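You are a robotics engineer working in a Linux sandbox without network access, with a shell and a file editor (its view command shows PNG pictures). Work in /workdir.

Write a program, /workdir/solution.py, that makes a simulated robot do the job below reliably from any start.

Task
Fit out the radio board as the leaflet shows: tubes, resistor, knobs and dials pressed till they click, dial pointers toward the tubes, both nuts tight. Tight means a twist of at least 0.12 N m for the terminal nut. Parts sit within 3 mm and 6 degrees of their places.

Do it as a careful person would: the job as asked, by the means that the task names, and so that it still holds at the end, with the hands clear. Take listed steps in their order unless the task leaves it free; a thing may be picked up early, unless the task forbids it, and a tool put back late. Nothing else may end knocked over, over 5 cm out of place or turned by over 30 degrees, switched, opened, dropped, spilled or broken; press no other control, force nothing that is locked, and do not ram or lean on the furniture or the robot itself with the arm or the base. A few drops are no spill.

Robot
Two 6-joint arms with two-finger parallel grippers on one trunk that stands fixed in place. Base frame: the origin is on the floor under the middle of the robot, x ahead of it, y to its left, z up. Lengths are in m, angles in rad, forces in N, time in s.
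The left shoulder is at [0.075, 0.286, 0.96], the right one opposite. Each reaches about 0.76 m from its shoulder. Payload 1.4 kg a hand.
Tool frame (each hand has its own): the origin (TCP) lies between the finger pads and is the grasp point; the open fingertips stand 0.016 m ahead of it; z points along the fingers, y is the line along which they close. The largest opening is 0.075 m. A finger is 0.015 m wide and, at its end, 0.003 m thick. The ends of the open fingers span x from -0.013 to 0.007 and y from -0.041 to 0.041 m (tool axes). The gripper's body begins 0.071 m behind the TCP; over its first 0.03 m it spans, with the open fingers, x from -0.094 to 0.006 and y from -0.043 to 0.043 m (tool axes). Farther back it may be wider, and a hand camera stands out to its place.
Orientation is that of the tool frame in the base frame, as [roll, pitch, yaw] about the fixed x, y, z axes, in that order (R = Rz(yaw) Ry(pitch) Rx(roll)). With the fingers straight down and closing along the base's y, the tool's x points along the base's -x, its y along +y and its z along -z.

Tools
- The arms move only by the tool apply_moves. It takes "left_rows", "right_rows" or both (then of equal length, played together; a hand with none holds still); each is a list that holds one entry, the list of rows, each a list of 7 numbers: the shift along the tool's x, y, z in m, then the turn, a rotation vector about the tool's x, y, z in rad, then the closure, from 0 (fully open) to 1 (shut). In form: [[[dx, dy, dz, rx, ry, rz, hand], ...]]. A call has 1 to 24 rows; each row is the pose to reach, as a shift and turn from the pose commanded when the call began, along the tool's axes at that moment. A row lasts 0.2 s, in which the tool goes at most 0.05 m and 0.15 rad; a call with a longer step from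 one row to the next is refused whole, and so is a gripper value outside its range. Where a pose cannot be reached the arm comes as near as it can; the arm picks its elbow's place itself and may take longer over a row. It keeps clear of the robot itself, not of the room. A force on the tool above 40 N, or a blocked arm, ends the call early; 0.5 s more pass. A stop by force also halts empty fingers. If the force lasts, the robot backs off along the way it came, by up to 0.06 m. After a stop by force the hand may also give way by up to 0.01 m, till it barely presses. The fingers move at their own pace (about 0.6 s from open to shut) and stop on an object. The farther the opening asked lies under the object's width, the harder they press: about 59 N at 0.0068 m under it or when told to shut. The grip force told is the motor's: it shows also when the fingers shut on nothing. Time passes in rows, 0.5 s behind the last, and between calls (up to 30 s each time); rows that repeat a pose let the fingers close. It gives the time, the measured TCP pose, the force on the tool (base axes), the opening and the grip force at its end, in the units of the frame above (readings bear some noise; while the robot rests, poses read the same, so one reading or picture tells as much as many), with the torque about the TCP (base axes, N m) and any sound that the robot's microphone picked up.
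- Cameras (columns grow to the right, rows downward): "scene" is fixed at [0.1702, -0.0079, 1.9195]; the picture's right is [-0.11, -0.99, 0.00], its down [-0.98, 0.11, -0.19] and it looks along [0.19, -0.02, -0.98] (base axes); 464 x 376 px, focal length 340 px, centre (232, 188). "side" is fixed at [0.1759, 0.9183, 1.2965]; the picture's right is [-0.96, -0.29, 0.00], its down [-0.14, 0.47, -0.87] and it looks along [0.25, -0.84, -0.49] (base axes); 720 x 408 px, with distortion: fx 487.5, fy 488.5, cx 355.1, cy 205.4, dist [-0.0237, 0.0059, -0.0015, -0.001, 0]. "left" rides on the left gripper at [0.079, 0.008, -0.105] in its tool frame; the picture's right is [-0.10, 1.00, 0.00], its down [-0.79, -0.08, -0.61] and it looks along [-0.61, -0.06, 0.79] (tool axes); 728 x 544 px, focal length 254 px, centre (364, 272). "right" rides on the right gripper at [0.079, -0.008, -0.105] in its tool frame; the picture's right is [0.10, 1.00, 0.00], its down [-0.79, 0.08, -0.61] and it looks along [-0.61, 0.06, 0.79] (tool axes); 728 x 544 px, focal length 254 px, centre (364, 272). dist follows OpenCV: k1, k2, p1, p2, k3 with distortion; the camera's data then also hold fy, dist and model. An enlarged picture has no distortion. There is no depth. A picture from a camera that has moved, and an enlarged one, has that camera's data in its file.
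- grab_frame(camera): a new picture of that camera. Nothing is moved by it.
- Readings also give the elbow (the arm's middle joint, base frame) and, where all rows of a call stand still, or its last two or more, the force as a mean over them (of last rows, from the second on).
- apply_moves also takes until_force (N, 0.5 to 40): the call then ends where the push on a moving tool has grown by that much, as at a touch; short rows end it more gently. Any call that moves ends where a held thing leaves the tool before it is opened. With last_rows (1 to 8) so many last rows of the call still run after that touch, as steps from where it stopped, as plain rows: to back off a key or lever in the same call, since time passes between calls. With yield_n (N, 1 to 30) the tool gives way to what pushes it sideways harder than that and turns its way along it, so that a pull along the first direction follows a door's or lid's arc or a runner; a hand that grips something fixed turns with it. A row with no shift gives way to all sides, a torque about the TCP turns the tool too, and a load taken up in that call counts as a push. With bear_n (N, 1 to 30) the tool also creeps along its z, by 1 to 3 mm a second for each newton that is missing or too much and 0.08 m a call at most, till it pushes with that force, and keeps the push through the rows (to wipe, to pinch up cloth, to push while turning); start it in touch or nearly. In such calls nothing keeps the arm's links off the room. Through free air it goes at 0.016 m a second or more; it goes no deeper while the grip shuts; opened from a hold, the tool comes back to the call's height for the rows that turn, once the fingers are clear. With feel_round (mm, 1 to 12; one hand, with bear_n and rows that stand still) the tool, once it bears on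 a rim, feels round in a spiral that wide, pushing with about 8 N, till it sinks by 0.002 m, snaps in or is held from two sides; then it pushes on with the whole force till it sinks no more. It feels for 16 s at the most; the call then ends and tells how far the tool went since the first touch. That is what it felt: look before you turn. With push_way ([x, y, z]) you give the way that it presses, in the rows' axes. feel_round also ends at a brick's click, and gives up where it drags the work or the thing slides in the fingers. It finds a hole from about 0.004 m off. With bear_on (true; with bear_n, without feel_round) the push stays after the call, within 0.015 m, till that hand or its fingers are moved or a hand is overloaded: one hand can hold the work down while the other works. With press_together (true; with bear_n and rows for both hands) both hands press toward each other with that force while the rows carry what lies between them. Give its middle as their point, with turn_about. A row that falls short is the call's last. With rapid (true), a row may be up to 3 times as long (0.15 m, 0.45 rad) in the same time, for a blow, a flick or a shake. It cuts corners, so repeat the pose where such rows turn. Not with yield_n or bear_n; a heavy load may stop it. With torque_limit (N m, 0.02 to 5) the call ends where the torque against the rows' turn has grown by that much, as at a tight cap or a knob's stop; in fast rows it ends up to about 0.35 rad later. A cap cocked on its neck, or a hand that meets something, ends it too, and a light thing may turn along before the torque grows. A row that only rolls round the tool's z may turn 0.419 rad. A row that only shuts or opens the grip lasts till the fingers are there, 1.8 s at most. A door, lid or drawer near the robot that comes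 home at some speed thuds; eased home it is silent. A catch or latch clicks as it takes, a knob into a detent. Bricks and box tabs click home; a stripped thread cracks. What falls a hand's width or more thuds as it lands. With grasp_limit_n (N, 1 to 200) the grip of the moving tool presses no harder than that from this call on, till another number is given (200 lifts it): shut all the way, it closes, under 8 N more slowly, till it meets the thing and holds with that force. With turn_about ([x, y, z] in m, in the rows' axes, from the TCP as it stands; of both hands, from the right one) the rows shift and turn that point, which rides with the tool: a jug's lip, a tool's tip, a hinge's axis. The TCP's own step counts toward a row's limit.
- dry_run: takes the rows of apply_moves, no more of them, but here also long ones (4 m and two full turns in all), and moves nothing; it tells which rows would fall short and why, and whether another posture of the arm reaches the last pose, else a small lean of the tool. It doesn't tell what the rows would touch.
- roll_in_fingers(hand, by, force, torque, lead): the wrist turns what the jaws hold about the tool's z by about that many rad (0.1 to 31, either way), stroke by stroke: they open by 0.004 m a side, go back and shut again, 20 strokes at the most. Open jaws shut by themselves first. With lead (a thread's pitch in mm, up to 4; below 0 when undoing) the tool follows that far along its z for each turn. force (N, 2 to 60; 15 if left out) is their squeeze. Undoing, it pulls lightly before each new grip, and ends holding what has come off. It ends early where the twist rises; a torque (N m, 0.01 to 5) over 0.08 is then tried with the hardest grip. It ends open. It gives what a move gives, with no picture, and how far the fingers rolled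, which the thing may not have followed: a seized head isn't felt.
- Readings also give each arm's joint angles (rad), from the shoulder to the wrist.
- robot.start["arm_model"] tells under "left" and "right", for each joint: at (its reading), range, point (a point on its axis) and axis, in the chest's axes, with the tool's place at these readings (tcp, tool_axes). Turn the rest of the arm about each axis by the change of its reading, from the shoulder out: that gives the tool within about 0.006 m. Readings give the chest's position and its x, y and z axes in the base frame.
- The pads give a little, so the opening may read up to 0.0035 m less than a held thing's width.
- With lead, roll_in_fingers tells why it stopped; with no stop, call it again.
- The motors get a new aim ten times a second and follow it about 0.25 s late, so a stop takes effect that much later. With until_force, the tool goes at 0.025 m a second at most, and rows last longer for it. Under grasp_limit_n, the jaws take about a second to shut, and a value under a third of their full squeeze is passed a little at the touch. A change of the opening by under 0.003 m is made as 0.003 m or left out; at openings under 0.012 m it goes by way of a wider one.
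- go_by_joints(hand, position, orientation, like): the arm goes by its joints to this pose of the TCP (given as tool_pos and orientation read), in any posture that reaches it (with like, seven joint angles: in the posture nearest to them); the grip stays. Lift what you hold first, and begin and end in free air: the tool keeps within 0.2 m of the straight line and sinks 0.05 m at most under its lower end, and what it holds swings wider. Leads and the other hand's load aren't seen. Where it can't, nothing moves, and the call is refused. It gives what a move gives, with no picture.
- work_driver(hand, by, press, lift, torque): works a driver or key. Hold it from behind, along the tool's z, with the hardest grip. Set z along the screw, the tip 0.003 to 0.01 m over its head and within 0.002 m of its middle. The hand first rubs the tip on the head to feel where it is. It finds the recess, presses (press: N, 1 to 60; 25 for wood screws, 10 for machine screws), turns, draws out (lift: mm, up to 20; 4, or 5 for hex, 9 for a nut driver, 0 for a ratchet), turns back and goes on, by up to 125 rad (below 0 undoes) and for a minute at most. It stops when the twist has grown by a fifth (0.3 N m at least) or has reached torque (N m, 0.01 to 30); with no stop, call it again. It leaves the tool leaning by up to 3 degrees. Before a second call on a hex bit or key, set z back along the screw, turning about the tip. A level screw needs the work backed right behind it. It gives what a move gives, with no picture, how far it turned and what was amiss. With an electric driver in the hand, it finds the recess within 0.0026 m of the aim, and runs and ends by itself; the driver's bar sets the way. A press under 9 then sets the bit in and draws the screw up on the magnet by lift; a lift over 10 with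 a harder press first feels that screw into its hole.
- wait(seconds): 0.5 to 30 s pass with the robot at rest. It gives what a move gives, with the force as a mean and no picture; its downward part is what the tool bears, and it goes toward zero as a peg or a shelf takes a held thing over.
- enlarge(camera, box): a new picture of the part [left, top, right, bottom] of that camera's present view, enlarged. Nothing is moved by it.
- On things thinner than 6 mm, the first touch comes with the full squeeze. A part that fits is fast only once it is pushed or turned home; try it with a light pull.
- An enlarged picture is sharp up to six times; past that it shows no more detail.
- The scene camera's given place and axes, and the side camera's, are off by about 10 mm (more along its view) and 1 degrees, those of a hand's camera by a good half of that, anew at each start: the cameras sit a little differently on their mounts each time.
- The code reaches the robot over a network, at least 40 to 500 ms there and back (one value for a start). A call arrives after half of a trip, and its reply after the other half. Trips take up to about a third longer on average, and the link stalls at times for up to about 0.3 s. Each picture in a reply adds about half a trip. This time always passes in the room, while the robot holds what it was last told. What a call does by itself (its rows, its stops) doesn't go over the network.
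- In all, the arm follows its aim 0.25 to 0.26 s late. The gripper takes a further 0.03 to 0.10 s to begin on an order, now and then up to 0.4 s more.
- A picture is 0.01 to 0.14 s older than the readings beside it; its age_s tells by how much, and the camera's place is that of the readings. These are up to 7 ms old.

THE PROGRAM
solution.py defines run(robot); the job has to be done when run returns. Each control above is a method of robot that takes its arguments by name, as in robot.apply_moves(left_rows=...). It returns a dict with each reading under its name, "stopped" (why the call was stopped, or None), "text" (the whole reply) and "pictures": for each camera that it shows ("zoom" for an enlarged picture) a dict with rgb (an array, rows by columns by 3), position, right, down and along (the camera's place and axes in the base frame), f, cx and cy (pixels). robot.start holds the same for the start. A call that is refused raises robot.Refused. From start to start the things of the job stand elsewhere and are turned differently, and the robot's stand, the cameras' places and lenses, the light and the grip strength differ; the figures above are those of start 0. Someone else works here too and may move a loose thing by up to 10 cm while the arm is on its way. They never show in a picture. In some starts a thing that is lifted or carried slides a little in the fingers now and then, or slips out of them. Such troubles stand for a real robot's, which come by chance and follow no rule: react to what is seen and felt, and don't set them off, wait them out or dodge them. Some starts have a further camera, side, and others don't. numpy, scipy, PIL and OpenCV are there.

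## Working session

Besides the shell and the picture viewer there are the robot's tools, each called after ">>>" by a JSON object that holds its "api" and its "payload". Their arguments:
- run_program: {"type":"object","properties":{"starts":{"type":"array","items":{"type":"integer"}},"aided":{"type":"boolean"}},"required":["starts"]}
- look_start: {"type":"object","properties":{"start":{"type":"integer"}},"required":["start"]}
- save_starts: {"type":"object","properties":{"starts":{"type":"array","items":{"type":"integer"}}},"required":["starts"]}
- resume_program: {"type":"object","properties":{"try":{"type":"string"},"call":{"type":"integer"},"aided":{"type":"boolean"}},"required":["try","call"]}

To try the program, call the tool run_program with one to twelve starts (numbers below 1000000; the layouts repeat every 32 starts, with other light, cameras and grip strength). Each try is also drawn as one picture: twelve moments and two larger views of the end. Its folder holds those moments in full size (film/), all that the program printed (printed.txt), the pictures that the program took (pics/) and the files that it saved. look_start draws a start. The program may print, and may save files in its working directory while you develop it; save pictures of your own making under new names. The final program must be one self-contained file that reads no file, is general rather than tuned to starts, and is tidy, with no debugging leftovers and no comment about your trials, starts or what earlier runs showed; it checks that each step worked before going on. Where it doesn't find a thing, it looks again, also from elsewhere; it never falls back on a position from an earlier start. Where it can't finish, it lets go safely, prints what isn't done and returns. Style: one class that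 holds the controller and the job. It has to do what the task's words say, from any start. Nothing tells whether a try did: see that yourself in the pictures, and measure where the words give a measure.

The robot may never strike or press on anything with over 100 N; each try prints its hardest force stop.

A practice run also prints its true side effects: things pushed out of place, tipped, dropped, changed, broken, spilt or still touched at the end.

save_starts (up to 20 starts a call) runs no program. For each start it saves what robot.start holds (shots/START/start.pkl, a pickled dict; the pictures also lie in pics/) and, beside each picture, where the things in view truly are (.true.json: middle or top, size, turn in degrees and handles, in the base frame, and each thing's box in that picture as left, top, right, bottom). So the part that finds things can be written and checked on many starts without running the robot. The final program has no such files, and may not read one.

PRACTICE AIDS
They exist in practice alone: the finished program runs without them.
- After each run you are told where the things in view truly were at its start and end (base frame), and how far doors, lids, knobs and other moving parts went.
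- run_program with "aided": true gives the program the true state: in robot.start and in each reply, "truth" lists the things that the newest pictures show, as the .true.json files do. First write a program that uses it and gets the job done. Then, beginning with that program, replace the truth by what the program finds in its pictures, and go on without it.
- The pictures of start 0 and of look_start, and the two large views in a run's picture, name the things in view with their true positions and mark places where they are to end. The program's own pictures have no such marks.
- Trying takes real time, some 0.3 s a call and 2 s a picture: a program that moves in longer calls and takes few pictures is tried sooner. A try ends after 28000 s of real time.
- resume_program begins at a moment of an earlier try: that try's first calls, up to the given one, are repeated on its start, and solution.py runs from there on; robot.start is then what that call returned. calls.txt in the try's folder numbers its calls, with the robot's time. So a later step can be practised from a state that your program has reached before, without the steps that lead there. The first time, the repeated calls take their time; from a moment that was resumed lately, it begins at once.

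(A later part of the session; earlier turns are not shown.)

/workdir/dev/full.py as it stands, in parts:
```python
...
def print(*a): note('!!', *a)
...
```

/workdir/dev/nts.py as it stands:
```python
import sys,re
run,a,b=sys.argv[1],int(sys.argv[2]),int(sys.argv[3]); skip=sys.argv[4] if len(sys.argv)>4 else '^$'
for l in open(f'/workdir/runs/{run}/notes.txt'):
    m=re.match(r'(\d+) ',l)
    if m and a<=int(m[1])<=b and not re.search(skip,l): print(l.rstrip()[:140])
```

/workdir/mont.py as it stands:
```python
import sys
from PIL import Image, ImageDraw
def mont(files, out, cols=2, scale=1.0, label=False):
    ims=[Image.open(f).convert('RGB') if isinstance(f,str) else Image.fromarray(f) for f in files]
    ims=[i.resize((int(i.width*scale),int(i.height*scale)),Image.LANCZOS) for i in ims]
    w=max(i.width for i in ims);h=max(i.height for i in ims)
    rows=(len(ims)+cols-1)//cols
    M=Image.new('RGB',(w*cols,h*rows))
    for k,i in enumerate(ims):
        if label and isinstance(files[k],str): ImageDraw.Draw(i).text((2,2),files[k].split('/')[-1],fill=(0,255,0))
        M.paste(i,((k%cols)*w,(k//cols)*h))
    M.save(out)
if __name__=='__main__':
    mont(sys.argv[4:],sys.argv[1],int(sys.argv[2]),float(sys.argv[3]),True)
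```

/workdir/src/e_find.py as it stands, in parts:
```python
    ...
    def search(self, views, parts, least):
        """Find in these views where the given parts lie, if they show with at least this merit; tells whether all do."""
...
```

```bash
cd /workdir && python dev/nts.py 031_start72 1060 1173 'board|held'; cat dev/vw.py; cat dev/lib2.py; cat dev/lg.py
```

```text
1060 identify [473.3 -271.9 751.6] 0.54 ([477.6 -272.8 744.1] 136.09)
1066 identify [477.6 -272.8 744.1] 0.53 ([472.5 -270.6 750.4] 88.37)
1073 identify [527.5 357.5 740.0] 0.38 ([526.1 363.8 770.9] 104.80)
1080 identify [685.0 -320.0 740.0] 0.45 ([665.0 -317.6 765.9] 53.19)
1086 identify [665.0 -317.6 765.9] 0.50 ([666.6 -329.1 750.7] 50.28)
1092 identify [666.6 -329.1 750.7] 0.44 ([655.1 -331.6 767.1] 63.64)
1098 identify [657.2 -67.0 740.0] 0.76 ([656.1 -68.3 752.9] 0.16)
1101 examine right (0.88) 15.27 [1.9 -0.3 -0.6]
1101 plan l:(0 99.00) r:(426 3.60) direct (3.64 right)
1101 grasp right lean 49 to 60 cam 49 tilt 0
1104   see 0.88 45.00 [-1.0 -1.7 -0.9] [0.0 0.0 0.0]
1106   see 0.85 15.00 [-1.4 1.7 2.1] [0.0 -0.2 0.0]
1108   see 0.84 0.00 [-0.5 -1.6 0.5] [0.0 0.0 0.0]
1109 gripped 28.60
1111 destination 0.05
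1111 insert lean 49 to 51 cam 49 tilt 0
1115  align [1.9 -1.2 -1.3] [0.6 0.0 -0.3]
1117  align [0.1 -0.7 -1.4] [0.1 0.2 -11.9]
1119  align [0.8 0.7 1.2] [-0.1 0.2 -3.7]
1121  align [0.8 -0.6 -0.3] [0.1 0.3 -1.6]
1123  align [0.3 0.4 -0.8] [-0.2 0.3 -0.9]
1126  probe [0.7 -1.3 3.6] (2.70 2.40 2.40) (None None)
1128  press (0 0 -13) None (-0.70 -1.20 0.90) stop
1130  press (0 0 -19) None (-1.10 -2.20 2.30) stop
1132  press (0 0 -25) snap (1.30 1.00 -1.70) stop
1136 cpu 209.66
1138 watch ()
1138 == 16 (dial) t 1981.80
1140 examine right (0.92) 20.16 [1.3 -0.8 -0.3]
1140 plan l:(0 99.00) r:(2278 0.33) direct (0.47 right)
1140 grasp right lean 33 to 13 cam 33 tilt 0
1143   see 0.91 45.00 [-0.5 0.4 -1.1] [0.0 0.0 0.0]
1145   see 0.89 15.00 [-0.1 1.0 0.0] [0.0 -0.0 0.0]
1147   see 0.88 0.00 [-0.0 -0.3 -0.5] [0.0 -0.3 0.0]
1148 gripped 28.80
1150 destination 0.11
1150 insert lean 34 to -22 cam 34 tilt -0
1154  align [0.3 -2.2 -1.8] [0.3 0.2 -0.1]
1156  align [-0.2 0.9 1.3] [0.1 -0.4 0.1]
1159  probe [0.1 -1.2 1.6] (-0.80 -2.30 1.80) (None None)
1161  press (0 0 -13) None (-4.90 -4.60 14.90) None
1162  press (0 0 -19) snap (1.20 1.90 20.10) None
1165 cpu 211.65
1167 seated [1.6 1.3 2.2 -0.4 0.4 -0.2] 0.84
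1170 seated [-1.0 0.4 -2.3 0.9 -0.3 0.0] 0.89
1172 seated [-0.1 0.1 -1.4 0.3 0.7 -0.0] 0.81
1172 == 17 () t 2026.70
1173 !! The radio is fitted out.
exec(open('/workdir/dev/lib2.py').read())
ims=[]; cols,sc=int(sys.argv[1]),float(sys.argv[2])
for a in sys.argv[3:]:
    run,ns=a.split(':'); D=loadlog(run)
    for n in map(int,ns.split(',')):
        n=min((v['n'] for v in D['views']),key=lambda k:abs(k-n))
        v=runview(D,run,n); im=bright(v.rgb,.7); cv2.putText(im,run[9:]+':'+str(n),(10,40),0,1.2,(255,255,0),2); ims.append(im)
mont(ims,'/workdir/tmp/m.png',cols,sc)
import glob
exec(''.join(open(f).read() for f in sorted(glob.glob('/workdir/src/[a-y]_*.py')))); exec(open('/workdir/dev/tap.py').read())
def qof(r,h):
    q,m=r[h+'_joint angles'],-SIDE[h]; return np.array([m*q[0],q[1],q[3],q[4],m*(q[5]-np.pi/2),m*q[6]])
def told(r,h):
    T=shift(*r[h+'_tool_pos']); T[:3,:3]=Rotation.from_euler('xyz',r[h+'_orientation']).as_matrix(); return T
def commands(D):
    cmd={}
    for e in D['log']:
        r,kw=e['reply'],e['kw']
        if e['name']=='go_by_joints':
            T=shift(*kw['position']); T[:3,:3]=Rotation.from_euler('xyz',kw['orientation']).as_matrix(); cmd[kw['hand']]=T
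        if e['name']=='apply_moves':
            h='left' if 'left_rows' in kw else 'right'
            rows=cmd[h]@to_pose(np.array(kw[h+'_rows'][0])[:,:6]); cmd[h]=rows[-1]
            yield e,h,rows
def loadlog(n): return pickle.load(open(f'/workdir/runs/{n}/log.pkl','rb'))
import json,sys
from PIL import Image
sys.path.insert(0,'/workdir')
from mont import mont
def runview(D,run,n,mask=False):
    r=[v for v in D['views'] if v['n']==n][0]; e=[e for e in D['log'] if e['n']==n][0]; p=list(e['pics'].values())[0]
    im=np.array(Image.open(e['file']).convert('RGB')); T=tool_pose(r['hand'],r['angles'],r['errors'])
    v=SimpleNamespace(smoothed={},hand=r['hand'],angles=r['angles'],n=n,tool=T,grasp=r.get('grasp'),width=r['width'],pose=r['pose'].copy(),focal=p['f'],centre=np.array([p['cx'],p['cy']]),image=np.sqrt(im.astype(np.float32)/255+.01),clear=np.zeros(im.shape[:2],np.uint8),rgb=im,rec=r)
    v.clear[3:-3,3:-3]=255
    if mask:
        for c in finger_corners(r['width'])+[BODY]: hide(v,carry(T,c))
    return v
def draw(v,E,pose,im=None,col=(0,255,0),r=6):
    if im is None: im=v.rgb.copy()
    for u in project(v,carry(pose,E[:,:3])): cv2.circle(im,tuple((u*8).clip(-1e5,1e5).astype(int).tolist()),r,col,-1,cv2.LINE_AA,3)
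    return im
def bright(im,g=.6): return (255*(im/255.)**g).astype(np.uint8)
def nextgrasp(D,n): return [v for v in D['views'] if v['n']>n][0]['grasp']
def loadlog(run):
    d=f'/workdir/runs/{run}';D=pickle.load(open(d+'/log.pkl','rb'))
    F=sorted((f for f in glob.glob(d+'/pics/*.png') if not f.split('/')[-1].startswith('000')),key=lambda f:int(f.split('/')[-1].split('_')[0]))
    P=[e for e in D['log'] if e['pics']]
    for e,f in zip(P,F[len(F)-len(P):]): e['file']=f
    D['by']={e['n']:e for e in D['log']}; D['notes']=open(d+'/notes.txt').read().split('\n'); return D
import pickle,sys,numpy as np
np.set_printoptions(precision=2,suppress=True,linewidth=200)
D=pickle.load(open(f'runs/{sys.argv[1]}/log.pkl','rb')); a,b=int(sys.argv[2]),int(sys.argv[3])
for e in D['log']:
    r=e['reply']
    if a<=e['n']<=b and (len(sys.argv)<5 or r.get('heard') or r.get('stopped')):
        h='left' if 'left_rows' in e['kw'] or e['kw'].get('camera')=='left' or e['kw'].get('hand')=='left' else 'right'
        rows=e['kw'].get(h+'_rows')
        print(e['n'],e['name'][:7],h[0],len(rows[0]) if rows else '',r.get('time_s'),r.get(h+'_wrist_force'),r.get(h+'_width'),r.get(h+'_gripper_force'),r.get('heard') or '',r.get('stopped') or '')
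```

```bash
cd /workdir && sed -n 160,315p src/b_model.py
```

```text
    pixel = 1 / length(stride)
    reach = np.maximum(reach, 1.5 * pixel)
    step = np.maximum(reach / 12, 0.5 * pixel)
    offsets = step[:, None] * np.arange(-18, 19)
    profile = sample(blurred(view, np.median(step / pixel)), middle[:, None] + offsets[..., None] * stride[:, None])
    change = (profile[:, 4:] - profile[:, :-4]) * max(0.6 / profile.mean(), 1)
    expected = (change * unit(np.nan_to_num(edges[:, None, 6:]))).sum(-1)
    response = np.where(np.isnan(edges[:, 6:7]), length(change), expected)
    before, here, after = response[:, :-2], response[:, 1:-1], response[:, 2:]
    bend = np.minimum(before + after - 2 * here, -1e-9)
    offsets = offsets[:, 3:-3] + step[:, None] * np.clip(0.5 * (before - after) / bend, -1, 1)
    strength = np.maximum(here, 0) ** 2 * ((here >= before) & (here > after) & (abs(offsets) < 1.3 * reach[:, None]))
    strength = strength / (strength + 0.05 ** 2 + 0.15 * strength.sum(1, keepdims=True)) * 1.2
    best = np.arange(len(edges))[:, None], np.argsort(-strength, 1)[:, :3]
    noise = np.hypot(np.hypot(0.15 * MM, 0.4 * pixel), 0.4 * step)
    return np.c_[across, np.cross(edges[:, :3], across), noise, offsets[best], strength[best]]


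def fit_edges(views, edges_for, pose, information, reaches, slack=0.0):
    """Move a model onto its edges in the views, held near the first pose by the prior information.

    Many trial moves are refined side by side. Gives the best one's pose, the share
    of its edges that were found, their number, the number sought and what they tell.
    """
    first = pose
    for reach in np.multiply(reaches, MM):
        found = np.vstack([find_edges(view, edges_for(eye_in(view, pose)), pose, reach) for view in views])
        gradient, noise, offsets, strengths = found[:, :6], np.hypot(found[:, 6], slack), found[:, 7:10], found[:, 10:]
        products = (gradient[:, :, None] * gradient[:, None]).reshape(-1, 36)
        moved = to_step(invert(first) @ pose)
        spread = np.linalg.inv(information + gradient.T @ gradient / (len(found) + 1) / (0.3 * reach) ** 2)
        steps = TRIALS @ np.linalg.cholesky(spread).T
        for share in (0.4, 0.25, 0.15, 0.1, 0.1, 0.1):
            misses = (offsets - (steps @ gradient.T)[..., None]) / np.maximum(share * reach, 1.5 * noise)[:, None]
            agreement = strengths / (1 + misses ** 2) ** 2
            weights = agreement / (2 * noise[:, None]) ** 2
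            told = (weights.sum(-1) @ products).reshape(-1, 6, 6)
            pull = (weights * offsets).sum(-1) @ gradient - information @ moved
            steps = np.linalg.solve(told + information, pull[..., None])[..., 0]
        counts = (strengths * np.exp(-0.5 * misses ** 2)).max(-1).sum(-1)
        best = np.argmax(counts - 2 * (((moved + steps) @ information) * (moved + steps)).sum(-1))
        pose = pose @ to_pose(steps[best])
    return SimpleNamespace(pose=pose, share=counts[best] / max(len(found), 10), count=counts[best], sought=len(found),
                           information=told[best])


TRIALS = np.random.default_rng(0).normal(size=(24, 6)) * np.linspace(0, 1, 24)[:, None] ** 0.3


def certainty(*spreads):
    """Information matrix from the spreads of three shifts (mm) and three turns (degrees)."""
    return np.diag(1 / (np.array(spreads) * np.repeat([MM, DEG], 3)) ** 2)


# Maps of the table seen from above: rows run along x, columns along y.
CELL = 2.5 * MM
MAP_X, MAP_Y = np.meshgrid(np.arange(0.12, 0.88, CELL), np.arange(-0.72, 0.72, CELL), indexing="ij")
MAP = np.stack([MAP_X, MAP_Y, np.full_like(MAP_X, TABLE)], -1)


def map_pixels(view, height):
    return project(view, MAP + (0, 0, height - TABLE))


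def match(terms_at, yaws, allowed, count):
    """Scores and poses on the table, best first, at which maps are high at given offsets (map, x, y)."""
    best, turns = np.zeros(MAP_X.shape), np.zeros(MAP_X.shape)
    for yaw in yaws:
        terms = terms_at(yaw)
        offsets = np.round(carry(turn(Z, yaw), np.array([(x, y, 0) for _, x, y in terms])) / CELL).astype(int)
        score = sum(np.roll(term[0], -offset[:2], (0, 1)) for term, offset in zip(terms, offsets)) / len(terms)
        turns[score > best], best = yaw, np.maximum(best, score)
    best, matches = best * allowed, []
    for _ in range(count):
        at = np.unravel_index(best.argmax(), best.shape)
        matches.append((best[at], shift(*MAP[at]) @ turn(Z, turns[at])))
        best[length(MAP - MAP[at]) < 0.025] = 0
    return matches


def spot_board(view):
    """Likely board poses, best first: where dark sockets, pale coil bases and washers lie in their pattern."""
    grey = np.log(view.image.mean(-1))
    patterns = []
    for places, radius, height, sign in ((SOCKETS, 15, 14, -1), (COIL_PLACES, 20, 10, 1), (SHAFTS, 8, 3, 1)):
        pixels = map_pixels(view, TABLE + BOARD_TOP + height * MM)
        above, cells = sample(grey, pixels), radius * MM / CELL
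        blob = sign * (blur(above, 0.5 * cells) - blur(above, 1.1 * cells))
        slope = np.hypot(*np.gradient(blur(above, 0.8 * cells))) * cells
        evidence = np.clip((blob - slope) / 0.06, 0, 1) * (sample(view.clear, pixels) == 255)
        patterns += [(blur(cv2.dilate(evidence, np.ones((5, 5))), 1.5), x * MM, y * MM) for x, y in places]
    matches = []
    for yaw in np.arange(0, 360, 2) * DEG:
        score = 0
        for evidence, x, y in patterns:
            offset = np.round((turn(Z, yaw) @ (x, y, 0, 1))[:2] / CELL).astype(int)
            score = score + np.roll(evidence, -offset, (0, 1))
        at = np.unravel_index(score.argmax(), score.shape)
        matches.append((score[at], shift(MAP_X[at], MAP_Y[at], TABLE + BOARD_TOP) @ turn(Z, yaw)))
    return [pose for _, pose in sorted(matches, key=lambda match: -match[0])[:6]]


def search_board(view, guesses):
    """Fit the board from rough guesses, shaking them a little until one fit is convincing."""
    shakes = np.random.default_rng(0).normal(size=(8, 6)) * np.repeat([4 * MM, 2.5 * DEG], 3) * (1, 1, 2, 1, 1, 0.3)
    best = None
    for shake in [np.zeros(6), *shakes]:
        for guess in guesses:
            fit = fit_edges([view], board_edges, guess @ to_pose(shake), certainty(15, 15, 15, 3, 3, 3),
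                            (9, 7, 5, 4, 3, 2, 1.5, 1))
            if best is None or fit.count > best.count:
                best = fit
            if best.share > 0.48 and best.count > 60:
                return best
    return best if best.share > 0.38 and best.count > 60 else None


def tool_pose(hand, angles, errors):
    """True tool pose of an arm with these errors at these motor angles."""
    bent = angles + errors[:6] + errors[6:12] * weight_torques(angles)
    return foot_pose(hand, errors) @ chain(bent)[-1]


def foot_pose(hand, errors):
    return shift(0.06, 0.3 * SIDE[hand], 0.96) @ to_pose(errors[12:18])


def camera_mount(hand, errors):
    return MOUNT[hand] @ to_pose(errors[18:24])


NO_ERRORS = np.zeros(24)


def block(pose, half_x, half_y, bottom, top, radius=0.0):
    """Obstacle: an upright box in the pose's frame, widened by a radius; a cylinder where the box is thin."""
    return invert(pose @ shift(z=(bottom + top) / 2)), np.array([half_x, half_y, (top - bottom) / 2]), radius


def distance_to(obstacles, points):
    """Distance from each point to the table or the nearest obstacle; those far from it are left out."""
    flat = points.reshape(-1, 3)
    columns, nearest = np.ascontiguousarray(flat.T, np.float32), flat[:, 2] - TABLE
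    for inverse, half, radius in obstacles:
        centre = -inverse[:3, 3] @ inverse[:3, :3]
        reach = half @ abs(inverse[:3, :3]) + radius + 0.05
        near = np.flatnonzero(columns[2] < np.float32(centre[2] + reach[2]))
        for axis in (Y, X):
            near = near[abs(columns[axis, near] - centre[axis]) < reach[axis]]
        if len(near):
            x, y, z = abs(inverse[:3, :3] @ columns[:, near] + inverse[:3, 3:]) - half[:, None]
            side = np.hypot(np.maximum(x, 0), np.maximum(y, 0)) + np.minimum(np.maximum(x, y), 0) - radius
            outside = np.hypot(np.maximum(side, 0), np.maximum(z, 0))
            nearest[near] = np.minimum(nearest[near], outside + np.minimum(np.maximum(side, z), 0))
    return nearest.reshape(points.shape[:-1])
```

```bash
cd /workdir && python dev/nts.py 031_start72 1100 1135 'board'; python dev/vw.py 4 0.5 031_start72:1004,1006,1008,1010,1111,1115,1117,1123
```

```text
1101 examine right (0.88) 15.27 [1.9 -0.3 -0.6]
1101 plan l:(0 99.00) r:(426 3.60) direct (3.64 right)
1101 grasp right lean 49 to 60 cam 49 tilt 0
1104   see 0.88 45.00 [-1.0 -1.7 -0.9] [0.0 0.0 0.0]
1106   see 0.85 15.00 [-1.4 1.7 2.1] [0.0 -0.2 0.0]
1108   see 0.84 0.00 [-0.5 -1.6 0.5] [0.0 0.0 0.0]
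1109 gripped 28.60
1111   held [-0.6 0.8 0.5 0.2 -0.1 -1.2] (0.87 0.87) 2.20
1111 destination 0.05
1111 insert lean 49 to 51 cam 49 tilt 0
1115   held [-0.6 0.6 0.5 0.0 -0.0 0.0] (0.88 0.88) 1.30
1115  align [1.9 -1.2 -1.3] [0.6 0.0 -0.3]
1117   held [-0.6 0.6 0.5 -0.0 0.0 12.0] (0.87 0.88) 3.05
1117  align [0.1 -0.7 -1.4] [0.1 0.2 -11.9]
1119   held [-0.5 0.8 0.4 -0.0 -0.2 -0.0] (0.91 0.91) 0.17
1119  align [0.8 0.7 1.2] [-0.1 0.2 -3.7]
1121   held [-0.2 0.7 0.5 -0.0 -0.4 -0.0] (0.88 0.88) 1.02
1121  align [0.8 -0.6 -0.3] [0.1 0.3 -1.6]
1123   held [-0.3 0.8 0.5 0.1 -0.4 -0.0] (0.88 0.88) 0.24
1123  align [0.3 0.4 -0.8] [-0.2 0.3 -0.9]
1126   held [-0.3 0.9 0.4 0.1 -0.4 -0.0] (0.85 0.85) 2.25
1126  probe [0.7 -1.3 3.6] (2.70 2.40 2.40) (None None)
1128  press (0 0 -13) None (-0.70 -1.20 0.90) stop
1130  press (0 0 -19) None (-1.10 -2.20 2.30) stop
1132  press (0 0 -25) snap (1.30 1.00 -1.70) stop
```

View /workdir/tmp/m.png

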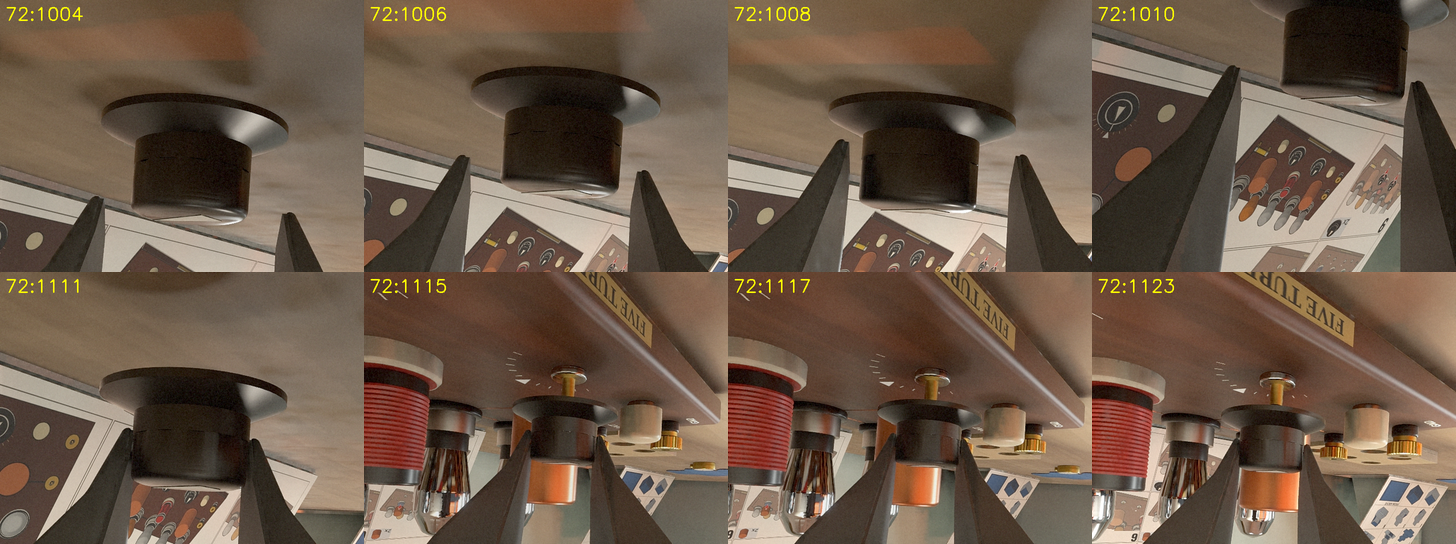

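```bash
cd /workdir && python dev/nts.py 031_start64 322 394 'board|held'; echo; python dev/nts.py 031_start82 440 521 'board|held' | cut -c1-100; 
```

```text
324 pins [1.2 -1.5 -3.7 0.2 -0.4 0.0] 0.72 22.47 6.00
324 destination 0.09
324 insert lean 47 to 55 cam 47 tilt 0
328  align [0.5 3.6 -2.0] [0.2 -0.3 -0.6]
330  align [0.0 -0.9 -0.1] [-0.2 0.1 0.0]
333  probe [-1.4 0.7 9.3] (2.70 1.50 6.00) (None None)
336  align [-1.7 -2.3 0.7] [-0.3 0.3 -0.4]
338  align [1.9 1.0 -0.9] [0.2 -0.3 0.5]
340  align [0.1 1.4 1.2] [0.1 0.1 0.0]
342  align [0.4 1.8 1.0] [0.2 0.1 0.0]
344  align [0.1 -0.3 -1.3] [-0.1 0.1 0.2]
347  probe [1.0 -0.8 7.9] (-1.40 -0.30 8.00) (None None)
350  align [1.2 -0.1 -0.1] [0.2 -0.2 4.2]
352  align [-0.8 -0.5 -1.2] [-0.4 0.3 -0.0]
354  align [0.4 -0.3 -0.6] [-0.1 0.1 -0.2]
357  probe [-1.3 1.2 9.2] (-3.90 -3.30 3.50) (None None)
360  align [-0.9 -0.9 1.5] [0.2 -0.1 -7.9]
362  align [-0.1 -0.3 -0.6] [-0.3 0.0 -0.3]
365  probe [-0.8 1.8 9.4] (-3.50 -3.30 4.00) (None None)
368  align [-0.5 0.2 -1.1] [-0.3 -0.1 3.6]
370  align [-0.0 -1.1 -1.2] [-0.2 -0.0 0.3]
372  align [-0.2 0.1 0.1] [0.1 0.3 -0.1]
375  probe [0.3 1.5 9.3] (-3.50 -3.60 1.70) (None None)
378  align [-1.1 0.8 1.8] [0.1 0.3 8.0]
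380  align [0.5 1.0 -0.4] [0.3 0.0 0.4]
382  align [0.5 -0.3 -1.0] [-0.2 -0.3 -0.3]
385  probe [0.3 1.4 9.3] (1.70 1.40 6.20) (None None)
388  align [3.0 -1.4 -0.9] [-0.3 -0.2 -15.9]
390  align [-0.4 -0.5 -0.8] [-0.1 -0.0 -0.3]
393  probe [-2.5 2.0 8.8] (0.10 -1.70 5.20) (None None)
394 !! green coil: it does not go into its place

440 seated [0.2 -1.0 0.2 -0.1 -0.1 0.3] 0.63
440 cpu 127.32
442 watch ()
442 == 6 (red coil) t 796.90
444 examine right (0.91) 3.58 [-2.7 -0.7 2.3]
444 plan l:(1 5.21) r:(1604 0.00) direct (0.06 right)
444 grasp right lean 42 to 52 cam 42 tilt -0
447   see 0.89 45.00 [3.5 2.6 -3.5] [0.0 0.0 0.0]
449   see 0.89 15.00 [2.6 -0.4 -2.8] [0.0 2.1 0.0]
451   see 0.89 0.00 [4.8 -0.1 -3.9] [0.0 1.4 0.0]
453   see 0.88 0.00 [3.6 -0.1 -3.1] [2.8 1.4 -2.5]
455   see 0.89 0.00 [0.2 1.4 -0.1] [4.4 2.3 -3.6]
456 gripped 28.60
461 pins [-0.1 2.3 -0.5 -0.1 0.5 0.0] 0.88 12.86 6.00
461 destination 0.03
461 insert lean 43 to -24 cam 43 tilt -0
465  align [-2.7 1.0 0.1] [0.4 -0.2 -0.4]
467  align [-0.5 0.3 1.5] [0.0 -0.3 -0.1]
470  probe [-2.1 1.2 9.4] (-0.50 -2.00 5.00) (None None)
473  align [-2.4 0.6 1.9] [0.3 -0.4 -0.1]
475  align [0.3 0.3 -1.2] [-0.4 0.1 -0.0]
478  probe [0.4 0.2 9.3] (-3.30 -6.00 4.90) (None None)
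481  align [0.1 0.7 -1.2] [-0.4 -0.1 4.3]
483  align [-0.3 -0.7 1.0] [0.3 0.1 -0.2]
486  probe [0.1 -1.7 8.2] (2.30 2.40 4.00) (None None)
489  align [1.6 -2.1 -0.2] [0.1 0.4 -8.2]
491  align [-0.9 1.0 1.2] [-0.0 -0.2 0.2]
493  align [0.3 -0.4 -1.4] [0.1 0.0 -0.1]
496  probe [0.1 0.2 9.4] (-0.60 -1.70 4.60) (None None)
499  align [-0.7 -0.8 -1.7] [-0.1 0.3 4.0]
501  align [-0.3 -0.3 1.5] [0.3 -0.2 -0.2]
504  probe [0.5 1.9 9.4] (-2.00 -1.00 6.60) (None None)
507  align [-0.2 0.6 2.5] [0.2 -0.1 7.8]
509  align [0.1 0.5 -0.9] [-0.2 -0.3 0.2]
512  probe [0.2 2.1 9.4] (2.90 4.20 3.70) (None None)
515  align [-1.2 -1.1 -0.6] [-0.2 -0.3 -16.1]
517  align [0.3 0.5 -0.8] [-0.0 0.2 0.3]
520  probe [2.6 1.5 9.4] (-4.20 -8.00 7.00) (None None)
521 !! red coil: it does not go into its place
```

```bash
cd /workdir && cat > tmp/u1.py <<'E'
import glob,re
for d in sorted(glob.glob('/workdir/runs/02[67]_*')+glob.glob('/workdir/runs/031_*')):
    try: L=open(d+'/notes.txt').read().split('\n')
    except: continue
    on=False; out=[]
    for l in L:
        if ' == ' in l: on='dial' in l; on and out.append([])
        if not on: continue
        if 'insert lean' in l: out[-1].append('L'+l.split()[3])
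        m=re.search(r'held \[(.*)\] \(.*\) (\S+)',l)
        if m: out[-1].append('%s/%.0f'%(m[1].split()[-1],float(m[2])))
    for o in out: print(d[14:],' '.join(o)[:170])
E
python tmp/u1.py; ls runs/031_start64 | head -30
```

```text
026_start4 3.2/18 L37 0.1/16 0.1/16 0.1/16 0.1/16 0.1/15 0.1/16
026_start4 -0.0/2 0.0/12 0.1/18 L21 0.1/17 0.0/18 0.1/18 -0.0/14
026_start9 0.0/15 L39 0.0/15 0.0/15 0.0/15
026_start9 -0.1/20 L16 -0.2/19 -0.2/18 -0.2/16
027_start1 -0.1/19 L12 -1.4/14 0.0/18 -0.0/16 -0.0/15
027_start1 0.0/0 L48 -0.0/4 0.0/3 -1.2/3
027_start10 0.0/8 L41 0.1/14 1.3/14 0.0/15
027_start10 -0.0/18 L32 -0.1/18 -0.0/18 -0.1/18 -0.0/18
027_start11 -0.0/22 L6 0.0/21 0.0/21 0.0/20 -0.0/22 0.1/20
027_start11 
027_start12 0.0/14 L38 0.0/15 0.0/17 0.0/17 0.0/16
027_start12 0.0/20 L21 0.2/20 0.1/21 0.2/20 0.1/20 0.1/19 0.1/20
027_start13 -0.0/19 L24 -0.1/13 0.0/15 -0.0/12
027_start13 0.0/17 L30 1.2/17 -0.0/16 -0.0/16
027_start14 0.0/2 L49 0.0/1 0.0/1 0.0/2
027_start14 1.2/10 L30 -0.1/14 0.1/15 0.0/14 -0.0/13
027_start16 -0.1/19 L17 -0.1/15 -0.1/15 -0.1/16 0.0/17 -0.0/16 -0.1/14
027_start16 0.0/18 L15 1.3/14 0.1/14
027_start19 -0.1/6 0.0/11 -0.0/20 L14 -0.1/16 0.0/17 0.0/18 -0.1/15
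027_start19 -0.0/21 L8 -0.1/19 -0.0/19 0.0/20 -0.1/18
027_start2 -0.1/19 -0.0/17 -0.1/20 L19 -0.1/20 -0.1/21 -0.1/20
027_start2 -0.0/19 L18 -0.0/18 0.0/18 0.1/17
027_start3 -0.1/20 L17 -0.0/14 -0.0/14 -0.0/14
027_start3 0.0/21 L13 0.0/22 -0.0/22
027_start5 -0.1/21 L3 0.0/23 -0.0/23
027_start5 0.0/8 1.3/8 0.0/18 L7 0.0/20 0.0/21 0.0/20 0.0/20
027_start8 0.0/13 L36 -0.0/15 -0.0/15 -0.0/15
027_start8 -0.1/17 L38 -0.0/17 -0.0/16 -0.0/17 -0.0/17 -0.0/16 -0.0/16
031_start64 -0.0/16 -0.1/20 0.1/21 L14 0.1/21 0.1/20 -0.1/20
031_start64 1.2/13 L40 -1.2/8 0.0/9 0.0/8 0.0/10
031_start70 -9.0/7 L43 9.0/9 -1.2/7 -1.2/8 -0.0/8 -0.0/8
031_start70 -2.4/6 L40 -0.0/12 1.2/11 -0.0/11 1.2/11 -0.0/11 -0.0/11 -0.0/10
031_start71 -0.0/8 L43 -0.0/2 -0.0/2 -2.4/4 -1.2/3 0.0/1 -2.4/3 -1.2/5 0.0/1 0.0/1 0.0/5
031_start72 -1.2/2 L49 0.0/1 12.0/3 -0.0/0 -0.0/1 -0.0/0 -0.0/2
031_start72 -0.0/13 L34 -0.0/14 -0.1/13 -0.0/14
031_start82 -0.0/14 L35 -0.0/15 -0.0/16 -1.2/15
031_start82 -0.1/21 L8 -0.1/23 -0.1/23 -0.1/24
calls.txt
ck_1023.pkl
ck_1061.pkl
ck_107.pkl
ck_161.pkl
ck_219.pkl
ck_266.pkl
ck_302.pkl
ck_449.pkl
ck_496.pkl
ck_532.pkl
ck_565.pkl
ck_598.pkl
ck_632.pkl
ck_70.pkl
ck_758.pkl
ck_887.pkl
ck_925.pkl
ck_964.pkl
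film
film.png
log.pkl
notes.txt
pics
printed.txt
solution.py
```

```bash
cd /workdir && cat > tmp/u2.py <<'E'
import glob,re,collections,numpy as np
R=[]
for d in sorted(glob.glob('/workdir/runs/02[67]_*')+glob.glob('/workdir/runs/031_*')):
    try: L=open(d+'/notes.txt').read().split('\n')
    except: continue
    cur=None
    for l in L:
        if ' == ' in l: name=[w for w in ('coil','tube','can','resistor','nut','knob','dial') if w in l]; name=name[0] if name else ''; cur=None; pins=None
        if ' pins ' in l: pins=float(l.split()[-1])
        m=re.search(r'(\d+) insert lean (\S+) to (\S+) cam (\S+)',l)
        if m: cur=dict(run=d[14:],n=int(m[1]),name=name,lean=float(m[2]),to=float(m[3]),cam=float(m[4]),probes=0,pins=pins,tr=''); R.append(cur)
        if cur and ' probe ' in l: cur['probes']+=1
        if cur and '!!' in l and 'fitted' not in l: cur['tr']=l.split(': ')[-1][:20]; cur=None
for name in ('tube','coil','can','resistor','nut','knob','dial'):
    print(name)
    for lo,hi in ((-90,0),(0,20),(20,30),(30,38),(38,44),(44,90)):
        s=[r for r in R if r['name']==name and lo<=r['cam']<hi and r['probes']]
        if s: print('  ',lo,hi,len(s),dict(sorted(collections.Counter(r['probes'] for r in s).items())),[r['tr'] for r in s if r['tr']])
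print([(r['run'],r['n'],r['name'],r['cam'],r['pins'],r['probes']) for r in R if r['probes']>3])
print(collections.Counter((round(abs(r['pins'])),min(r['probes'],3)) for r in R if r['name']=='coil' and r['pins'] is not None).most_common())
E
python tmp/u2.py
```

```text
tube
   -90 0 29 {1: 25, 2: 1, 3: 2, 5: 1} ['it has shifted in th']
   20 30 4 {1: 4} []
   30 38 1 {1: 1} []
   38 44 1 {1: 1} []
   44 90 98 {1: 86, 2: 5, 3: 2, 4: 1, 6: 2, 7: 2} ['it has shifted in th', 'it does not go into ']
coil
   -90 0 3 {1: 3} []
   0 20 6 {1: 3, 2: 1, 7: 2} ['it does not go into ', 'it does not go into ', 'it does not sit righ']
   20 30 2 {1: 2} []
   30 38 11 {1: 4, 2: 3, 3: 2, 5: 1, 7: 1} ['the arm falls short']
   38 44 18 {1: 11, 2: 2, 3: 3, 7: 2} ['it does not go into ', 'it does not go into ']
   44 90 36 {1: 16, 2: 15, 3: 3, 5: 1, 7: 1} ['it does not go into ']
can
   -90 0 2 {1: 2} ['it does not sit righ']
   0 20 4 {1: 4} ['it does not sit righ', 'it does not sit righ', 'it does not sit righ']
   30 38 9 {1: 9} []
   38 44 12 {1: 12} []
   44 90 20 {1: 17, 2: 2, 7: 1} ['it does not go into ']
resistor
   -90 0 14 {1: 11, 2: 1, 3: 1, 4: 1} ['it does not click', 'it does not click', 'it does not click']
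   0 20 8 {1: 7, 2: 1} []
   20 30 1 {1: 1} ['it does not click']
nut
   -90 0 2 {1: 2} ['the board does not s']
   20 30 2 {1: 2} ['the board does not s']
   30 38 9 {1: 8, 2: 1} []
   38 44 18 {1: 13, 2: 3, 3: 2} []
   44 90 8 {1: 7, 3: 1} ['1433 !! CAP']
knob
   -90 0 1 {1: 1} []
   0 20 1 {1: 1} []
   20 30 1 {1: 1} []
   30 38 8 {1: 7, 3: 1} []
   38 44 23 {1: 20, 2: 2, 6: 1} []
   44 90 4 {1: 3, 5: 1} []
dial
   -90 0 3 {1: 3} []
   0 20 12 {1: 11, 2: 1} []
   20 30 3 {1: 3} []
   30 38 7 {1: 7} []
   38 44 8 {1: 6, 2: 2} ['the arm falls short']
   44 90 3 {1: 3} []
[('027_start10', 115, 'tube', 60.0, None, 4), ('027_start10', 438, 'coil', 39.0, None, 7), ('027_start13', 310, 'tube', 59.0, None, 6), ('027_start13', 497, 'coil', 36.0, None, 7), ('027_start19', 536, 'resistor', -6.0, None, 4), ('027_start2', 821, 'knob', 38.0, None, 6), ('027_start5', 330, 'coil', 2.0, None, 7), ('027_start5', 409, 'coil', 9.0, None, 7), ('027_start8', 855, 'knob', 46.0, None, 5), ('031_start64', 324, 'coil', 47.0, 6.0, 7), ('031_start67', 239, 'tube', 55.0, None, 6), ('031_start71', 399, 'coil', 35.0, -0.0, 5), ('031_start77', 358, 'tube', 55.0, None, 7), ('031_start77', 611, 'coil', 46.0, -0.0, 5), ('031_start77', 771, 'can', 47.0, None, 7), ('031_start80', 106, 'tube', 60.0, None, 7), ('031_start81', 220, 'tube', -46.0, None, 5), ('031_start82', 461, 'coil', 43.0, 6.0, 7)]
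[((0, 1), 9), ((3, 1), 9), ((3, 2), 6), ((0, 3), 3), ((6, 1), 3), ((6, 3), 2), ((3, 3), 2), ((0, 2), 2)]
```

```bash
cd /workdir && python dev/nts.py 031_start77 765 875 'held|board' | cut -c1-90 | head -70; python dev/nts.py 031_start77 1080 1240 'held|board|see|stroke|twist' | cut -c1-120
```

```text
766   see 0.88 0.00 [-1.6 1.8 -0.8] [-0.7 1.9 -0.7]
768   see 0.82 0.00 [0.5 -1.3 0.6] [-1.6 3.0 -1.1]
769 gripped 47.70
771 destination 0.12
771 insert lean 47 to -12 cam 47 tilt -0
774  align [-0.3 -2.0 -6.6] [-0.3 -0.7 -0.0]
777  align [-1.1 -4.4 -3.3] [-0.3 -0.2 -0.0]
779  align [-0.5 -0.5 -1.2] [-0.4 0.1 0.0]
781  probe [0.3 1.6 0.7] (0.60 -0.80 0.70) (None None)
784  align [-1.2 0.5 -4.7] [-0.5 -0.0 -0.0]
786  align [-0.5 1.0 1.3] [0.1 -0.0 0.0]
788  align [-0.6 0.0 1.3] [0.1 0.3 -0.0]
790  probe [1.0 1.6 2.3] (0.50 -0.70 0.00) (None None)
793  align [1.7 1.0 1.8] [0.1 0.1 -0.0]
795  align [-1.7 -2.3 -4.5] [-0.3 0.1 0.0]
797  align [0.5 0.7 -0.1] [0.0 0.1 -0.0]
799  probe [0.2 1.1 5.8] (-0.50 0.30 1.70) (None None)
802  align [-0.4 1.0 0.1] [0.2 -0.0 0.0]
804  align [0.8 -0.3 2.9] [-0.2 0.2 0.0]
806  align [-0.6 -0.6 -1.2] [-0.3 -0.1 -0.0]
808  probe [2.0 1.3 5.7] (0.10 -0.60 1.50) (None None)
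811  align [1.8 0.9 -0.2] [-0.2 -0.4 -0.0]
813  align [-0.7 0.2 -0.6] [0.0 0.1 -0.0]
815  probe [-0.1 0.3 6.8] (-0.40 0.60 1.00) (None None)
818  align [-0.7 -2.4 1.5] [0.3 0.5 -0.0]
820  align [0.5 0.4 0.1] [0.0 -0.5 0.0]
822  probe [0.2 2.0 1.5] (-3.20 2.40 0.00) (None None)
825  align [1.0 1.7 -0.9] [0.0 -0.2 0.0]
827  align [-0.2 -0.4 -0.2] [-0.3 -0.3 -0.0]
829  probe [1.0 1.7 4.7] (1.10 -2.00 0.70) (None None)
830 !! can: it does not go into its place
831 destination 0.14
838 down 0.00 lean 47 to -58 cam 46 tilt -0
841 seated [-0.8 0.6 2.4 -0.2 -0.6 -0.1] 0.85
843 seated [0.3 1.0 0.2 1.0 -0.4 -0.2] 0.29
845 seated [-1.4 -0.9 0.5 -0.7 0.9 -0.2] 0.24
845 !! blue coil: it has left its place
847 seated [-1.5 1.1 -2.4 -0.9 -0.3 -0.0] 0.86
850 watch (blue coil)
850 arrivals ([475.0 -202.5 740.0] [550.0 -120.0 740.0] [540.0 -62.5 740.0])
857 identify [475.0 -202.5 740.0] 0.74 ([466.6 -194.6 772.8] 0.43)
857 arrivals ([550.0 -120.0 740.0] [542.5 -67.5 740.0] [432.5 -212.5 740.0])
866 identify [550.0 -120.0 740.0] 0.79 ([545.5 -111.1 785.2] 101.97)
868 examine right (0.85 0.61) 1.84 [-1.8 -1.9 1.5]
870 examine right (0.89 0.54) 14.62 [-1.2 3.3 -0.4]
870 cpu 172.87
872 watch ()
872 == 8 (blue coil) t 1551.00
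874 examine right (0.89 0.47) 6.36 [0.1 -0.9 -0.2]
874 plan l:(1034 0.92) r:(1971 0.47) direct (inf left)
874 detour (3.48 left) 0.58
874 grasp left lean 35 to -44 cam 20 tilt 28
1082 seated [0.0 0.1 0.8 -0.4 -0.1 -0.0] 0.91
1095 seated [0.0 -0.0 0.1 -0.4 0.2 0.0] 0.91
1108 seated [0.0 0.0 -0.0 -0.2 0.1 0.0] 0.89
1121 seated [0.1 -0.0 0.0 -0.3 -0.0 -0.0] 0.89
1134 seated [0.2 0.1 -0.1 -0.3 -0.1 -0.0] 0.91
1147 seated [0.2 0.0 0.1 -0.3 0.0 0.0] 0.89
1162 seated [0.2 0.0 -0.0 -0.4 0.0 0.0] 0.90
1168 cpu 196.32
1170 watch ()
1170 == 12 (nut) t 2141.60
1172 examine right (0.86) inf [2.0 -1.5 0.1]
1172 plan l:(0 99.00) r:(0 99.00) direct (inf left)
1172 detour (inf left) 0.92
1172 drag inf left lean 32 to -69 cam 32 tilt -0 [-29.5 23.1 0.0]
1174 examine right (0.98) inf [1.4 1.2 0.2]
1174 plan l:(0 99.00) r:(1710 0.89) direct (inf)
1174 detour (2.63 right) 1.11
1174 grasp right lean 34 to -63 cam 34 tilt -0
1182 gripped 23.70
1184 destination 1.59
1191 down 0.00 lean 34 to -22 cam 34 tilt -0
1193 examine right (0.85) inf [0.2 -0.5 0.1]
1193 plan l:(0 99.00) r:(0 99.00) direct (inf left)
1193 detour (inf left) 0.84
1193 drag inf left lean 64 to 173 cam 64 tilt 0 [60.2 -3.0 0.0]
1195 examine right (0.92) 19.43 [1.8 -0.0 0.5]
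1195 plan l:(0 99.00) r:(2234 0.28) direct (inf)
1195 detour (1.06 right) 0.41
1195 grasp right lean 23 to -60 cam 23 tilt -0
1203 gripped 28.60
1205 destination 0.77
1213 down 0.00 lean 24 to 84 cam 24 tilt -0
1215 examine right (0.86) inf [-0.3 -0.8 0.1]
1215 plan l:(0 99.00) r:(0 99.00) direct (inf left)
1215 detour (inf left) 0.81
1215 drag inf left lean 41 to -150 cam 0 tilt -41 [95.2 22.1 0.0]
1215 !! nut: it is out of reach
1218 seated [0.0 1.3 2.8 -0.1 -0.3 0.0] 0.90
1220 seated [1.1 -0.0 -4.3 -0.2 0.9 0.0] 0.87
1223 seated [1.4 -0.7 -2.3 0.9 0.3 -0.0] 0.90
1227 examine right (0.79) inf [-0.6 -1.3 -0.1]
1229 examine right (0.89) 21.31 [0.8 -1.0 -0.1]
1229 watch ()
1229 arrivals ([530.0 -205.0 740.0] [542.5 -240.0 740.0] [375.0 -75.0 740.0])
1235 identify [530.0 -205.0 740.0] 0.51 ([536.1 -216.2 750.6] 89.88)
```

```bash
cd /workdir && python dev/nts.py 031_start77 1235 1434 'held|board|see|stroke|twist' | cut -c1-120 | head -60; python dev/vw.py 4 0.5 031_start77:774,781,799,829,1172,1215,1218,1220
```

```text
1235 identify [530.0 -205.0 740.0] 0.51 ([536.1 -216.2 750.6] 89.88)
1241 identify [536.1 -216.2 750.6] 0.50 ([538.3 -212.4 749.9] 89.99)
1247 identify [538.3 -212.4 749.9] 0.51 ([546.8 -217.8 765.0] 132.29)
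1253 identify [542.5 -240.0 740.0] 0.49 ([542.9 -230.5 750.9] 90.02)
1259 identify [542.9 -230.5 750.9] 0.55 ([539.8 -222.4 738.3] 26.69)
1265 identify [539.8 -222.4 738.3] 0.51 ([535.9 -217.3 750.9] 89.90)
1271 identify [375.0 -75.0 740.0] 0.44 ([393.7 -68.2 761.1] 152.66)
1278 identify [393.7 -68.2 761.1] 0.47 ([391.4 -67.2 761.5] 106.51)
1285 identify [391.4 -67.2 761.5] 0.50 ([393.8 -69.3 760.7] 78.99)
1291 identify [432.6 -458.2 740.0] 0.88 ([431.6 -456.2 748.5] 0.03)
1293 examine right (0.88) inf [0.7 0.8 -0.1]
1293 plan l:(0 99.00) r:(0 99.00) direct (inf left)
1293 detour (inf left) 0.93
1293 drag 3.95 right lean 56 to -54 cam 0 tilt -56 [-39.8 73.6 0.0]
1308 examine right (0.83) inf [-5.9 3.1 -0.1]
1308 plan l:(0 99.00) r:(2063 0.42) direct (0.75 right)
1308 grasp right lean 45 to -76 cam 45 tilt 0
1316 gripped 21.50
1318 destination 0.10
1318 insert lean 45 to 50 cam 45 tilt -0
1323  align [3.5 1.3 -5.9] [-0.0 0.7 0.0]
1325  align [0.8 -0.5 -2.7] [0.0 0.1 -0.0]
1327  align [-0.0 -0.8 -0.1] [0.0 0.2 -0.0]
1330  probe [0.8 -0.5 0.6] (5.00 6.70 3.10) (None None)
1335 seated [-0.1 -0.0 0.1 -0.1 -0.4 -0.0] 0.84
1340 seated [0.1 -0.7 1.0 0.1 -0.1 0.0] 0.92
1343 seated [0.1 -0.2 -0.3 0.3 -0.2 0.0] 0.92
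1352 seated [0.7 0.2 1.2 0.4 0.2 -0.0] 0.90
1361 seated [0.1 -0.1 -1.1 0.3 -0.0 0.0] 0.94
1370 seated [0.1 -0.2 -0.2 0.4 -0.1 0.0] 0.91
1379 seated [0.2 0.1 0.3 0.2 0.2 -0.0] 0.86
1388 seated [0.1 -0.1 -0.3 0.3 0.0 -0.0] 0.84
1403 seated [0.4 0.2 1.5 0.5 0.4 -0.0] 0.85
1416 seated [0.8 0.1 0.2 0.4 0.5 -0.0] 0.85
1425 seated [0.5 0.2 -0.7 0.3 0.2 -0.0] 0.86
1433 !! CAP
```

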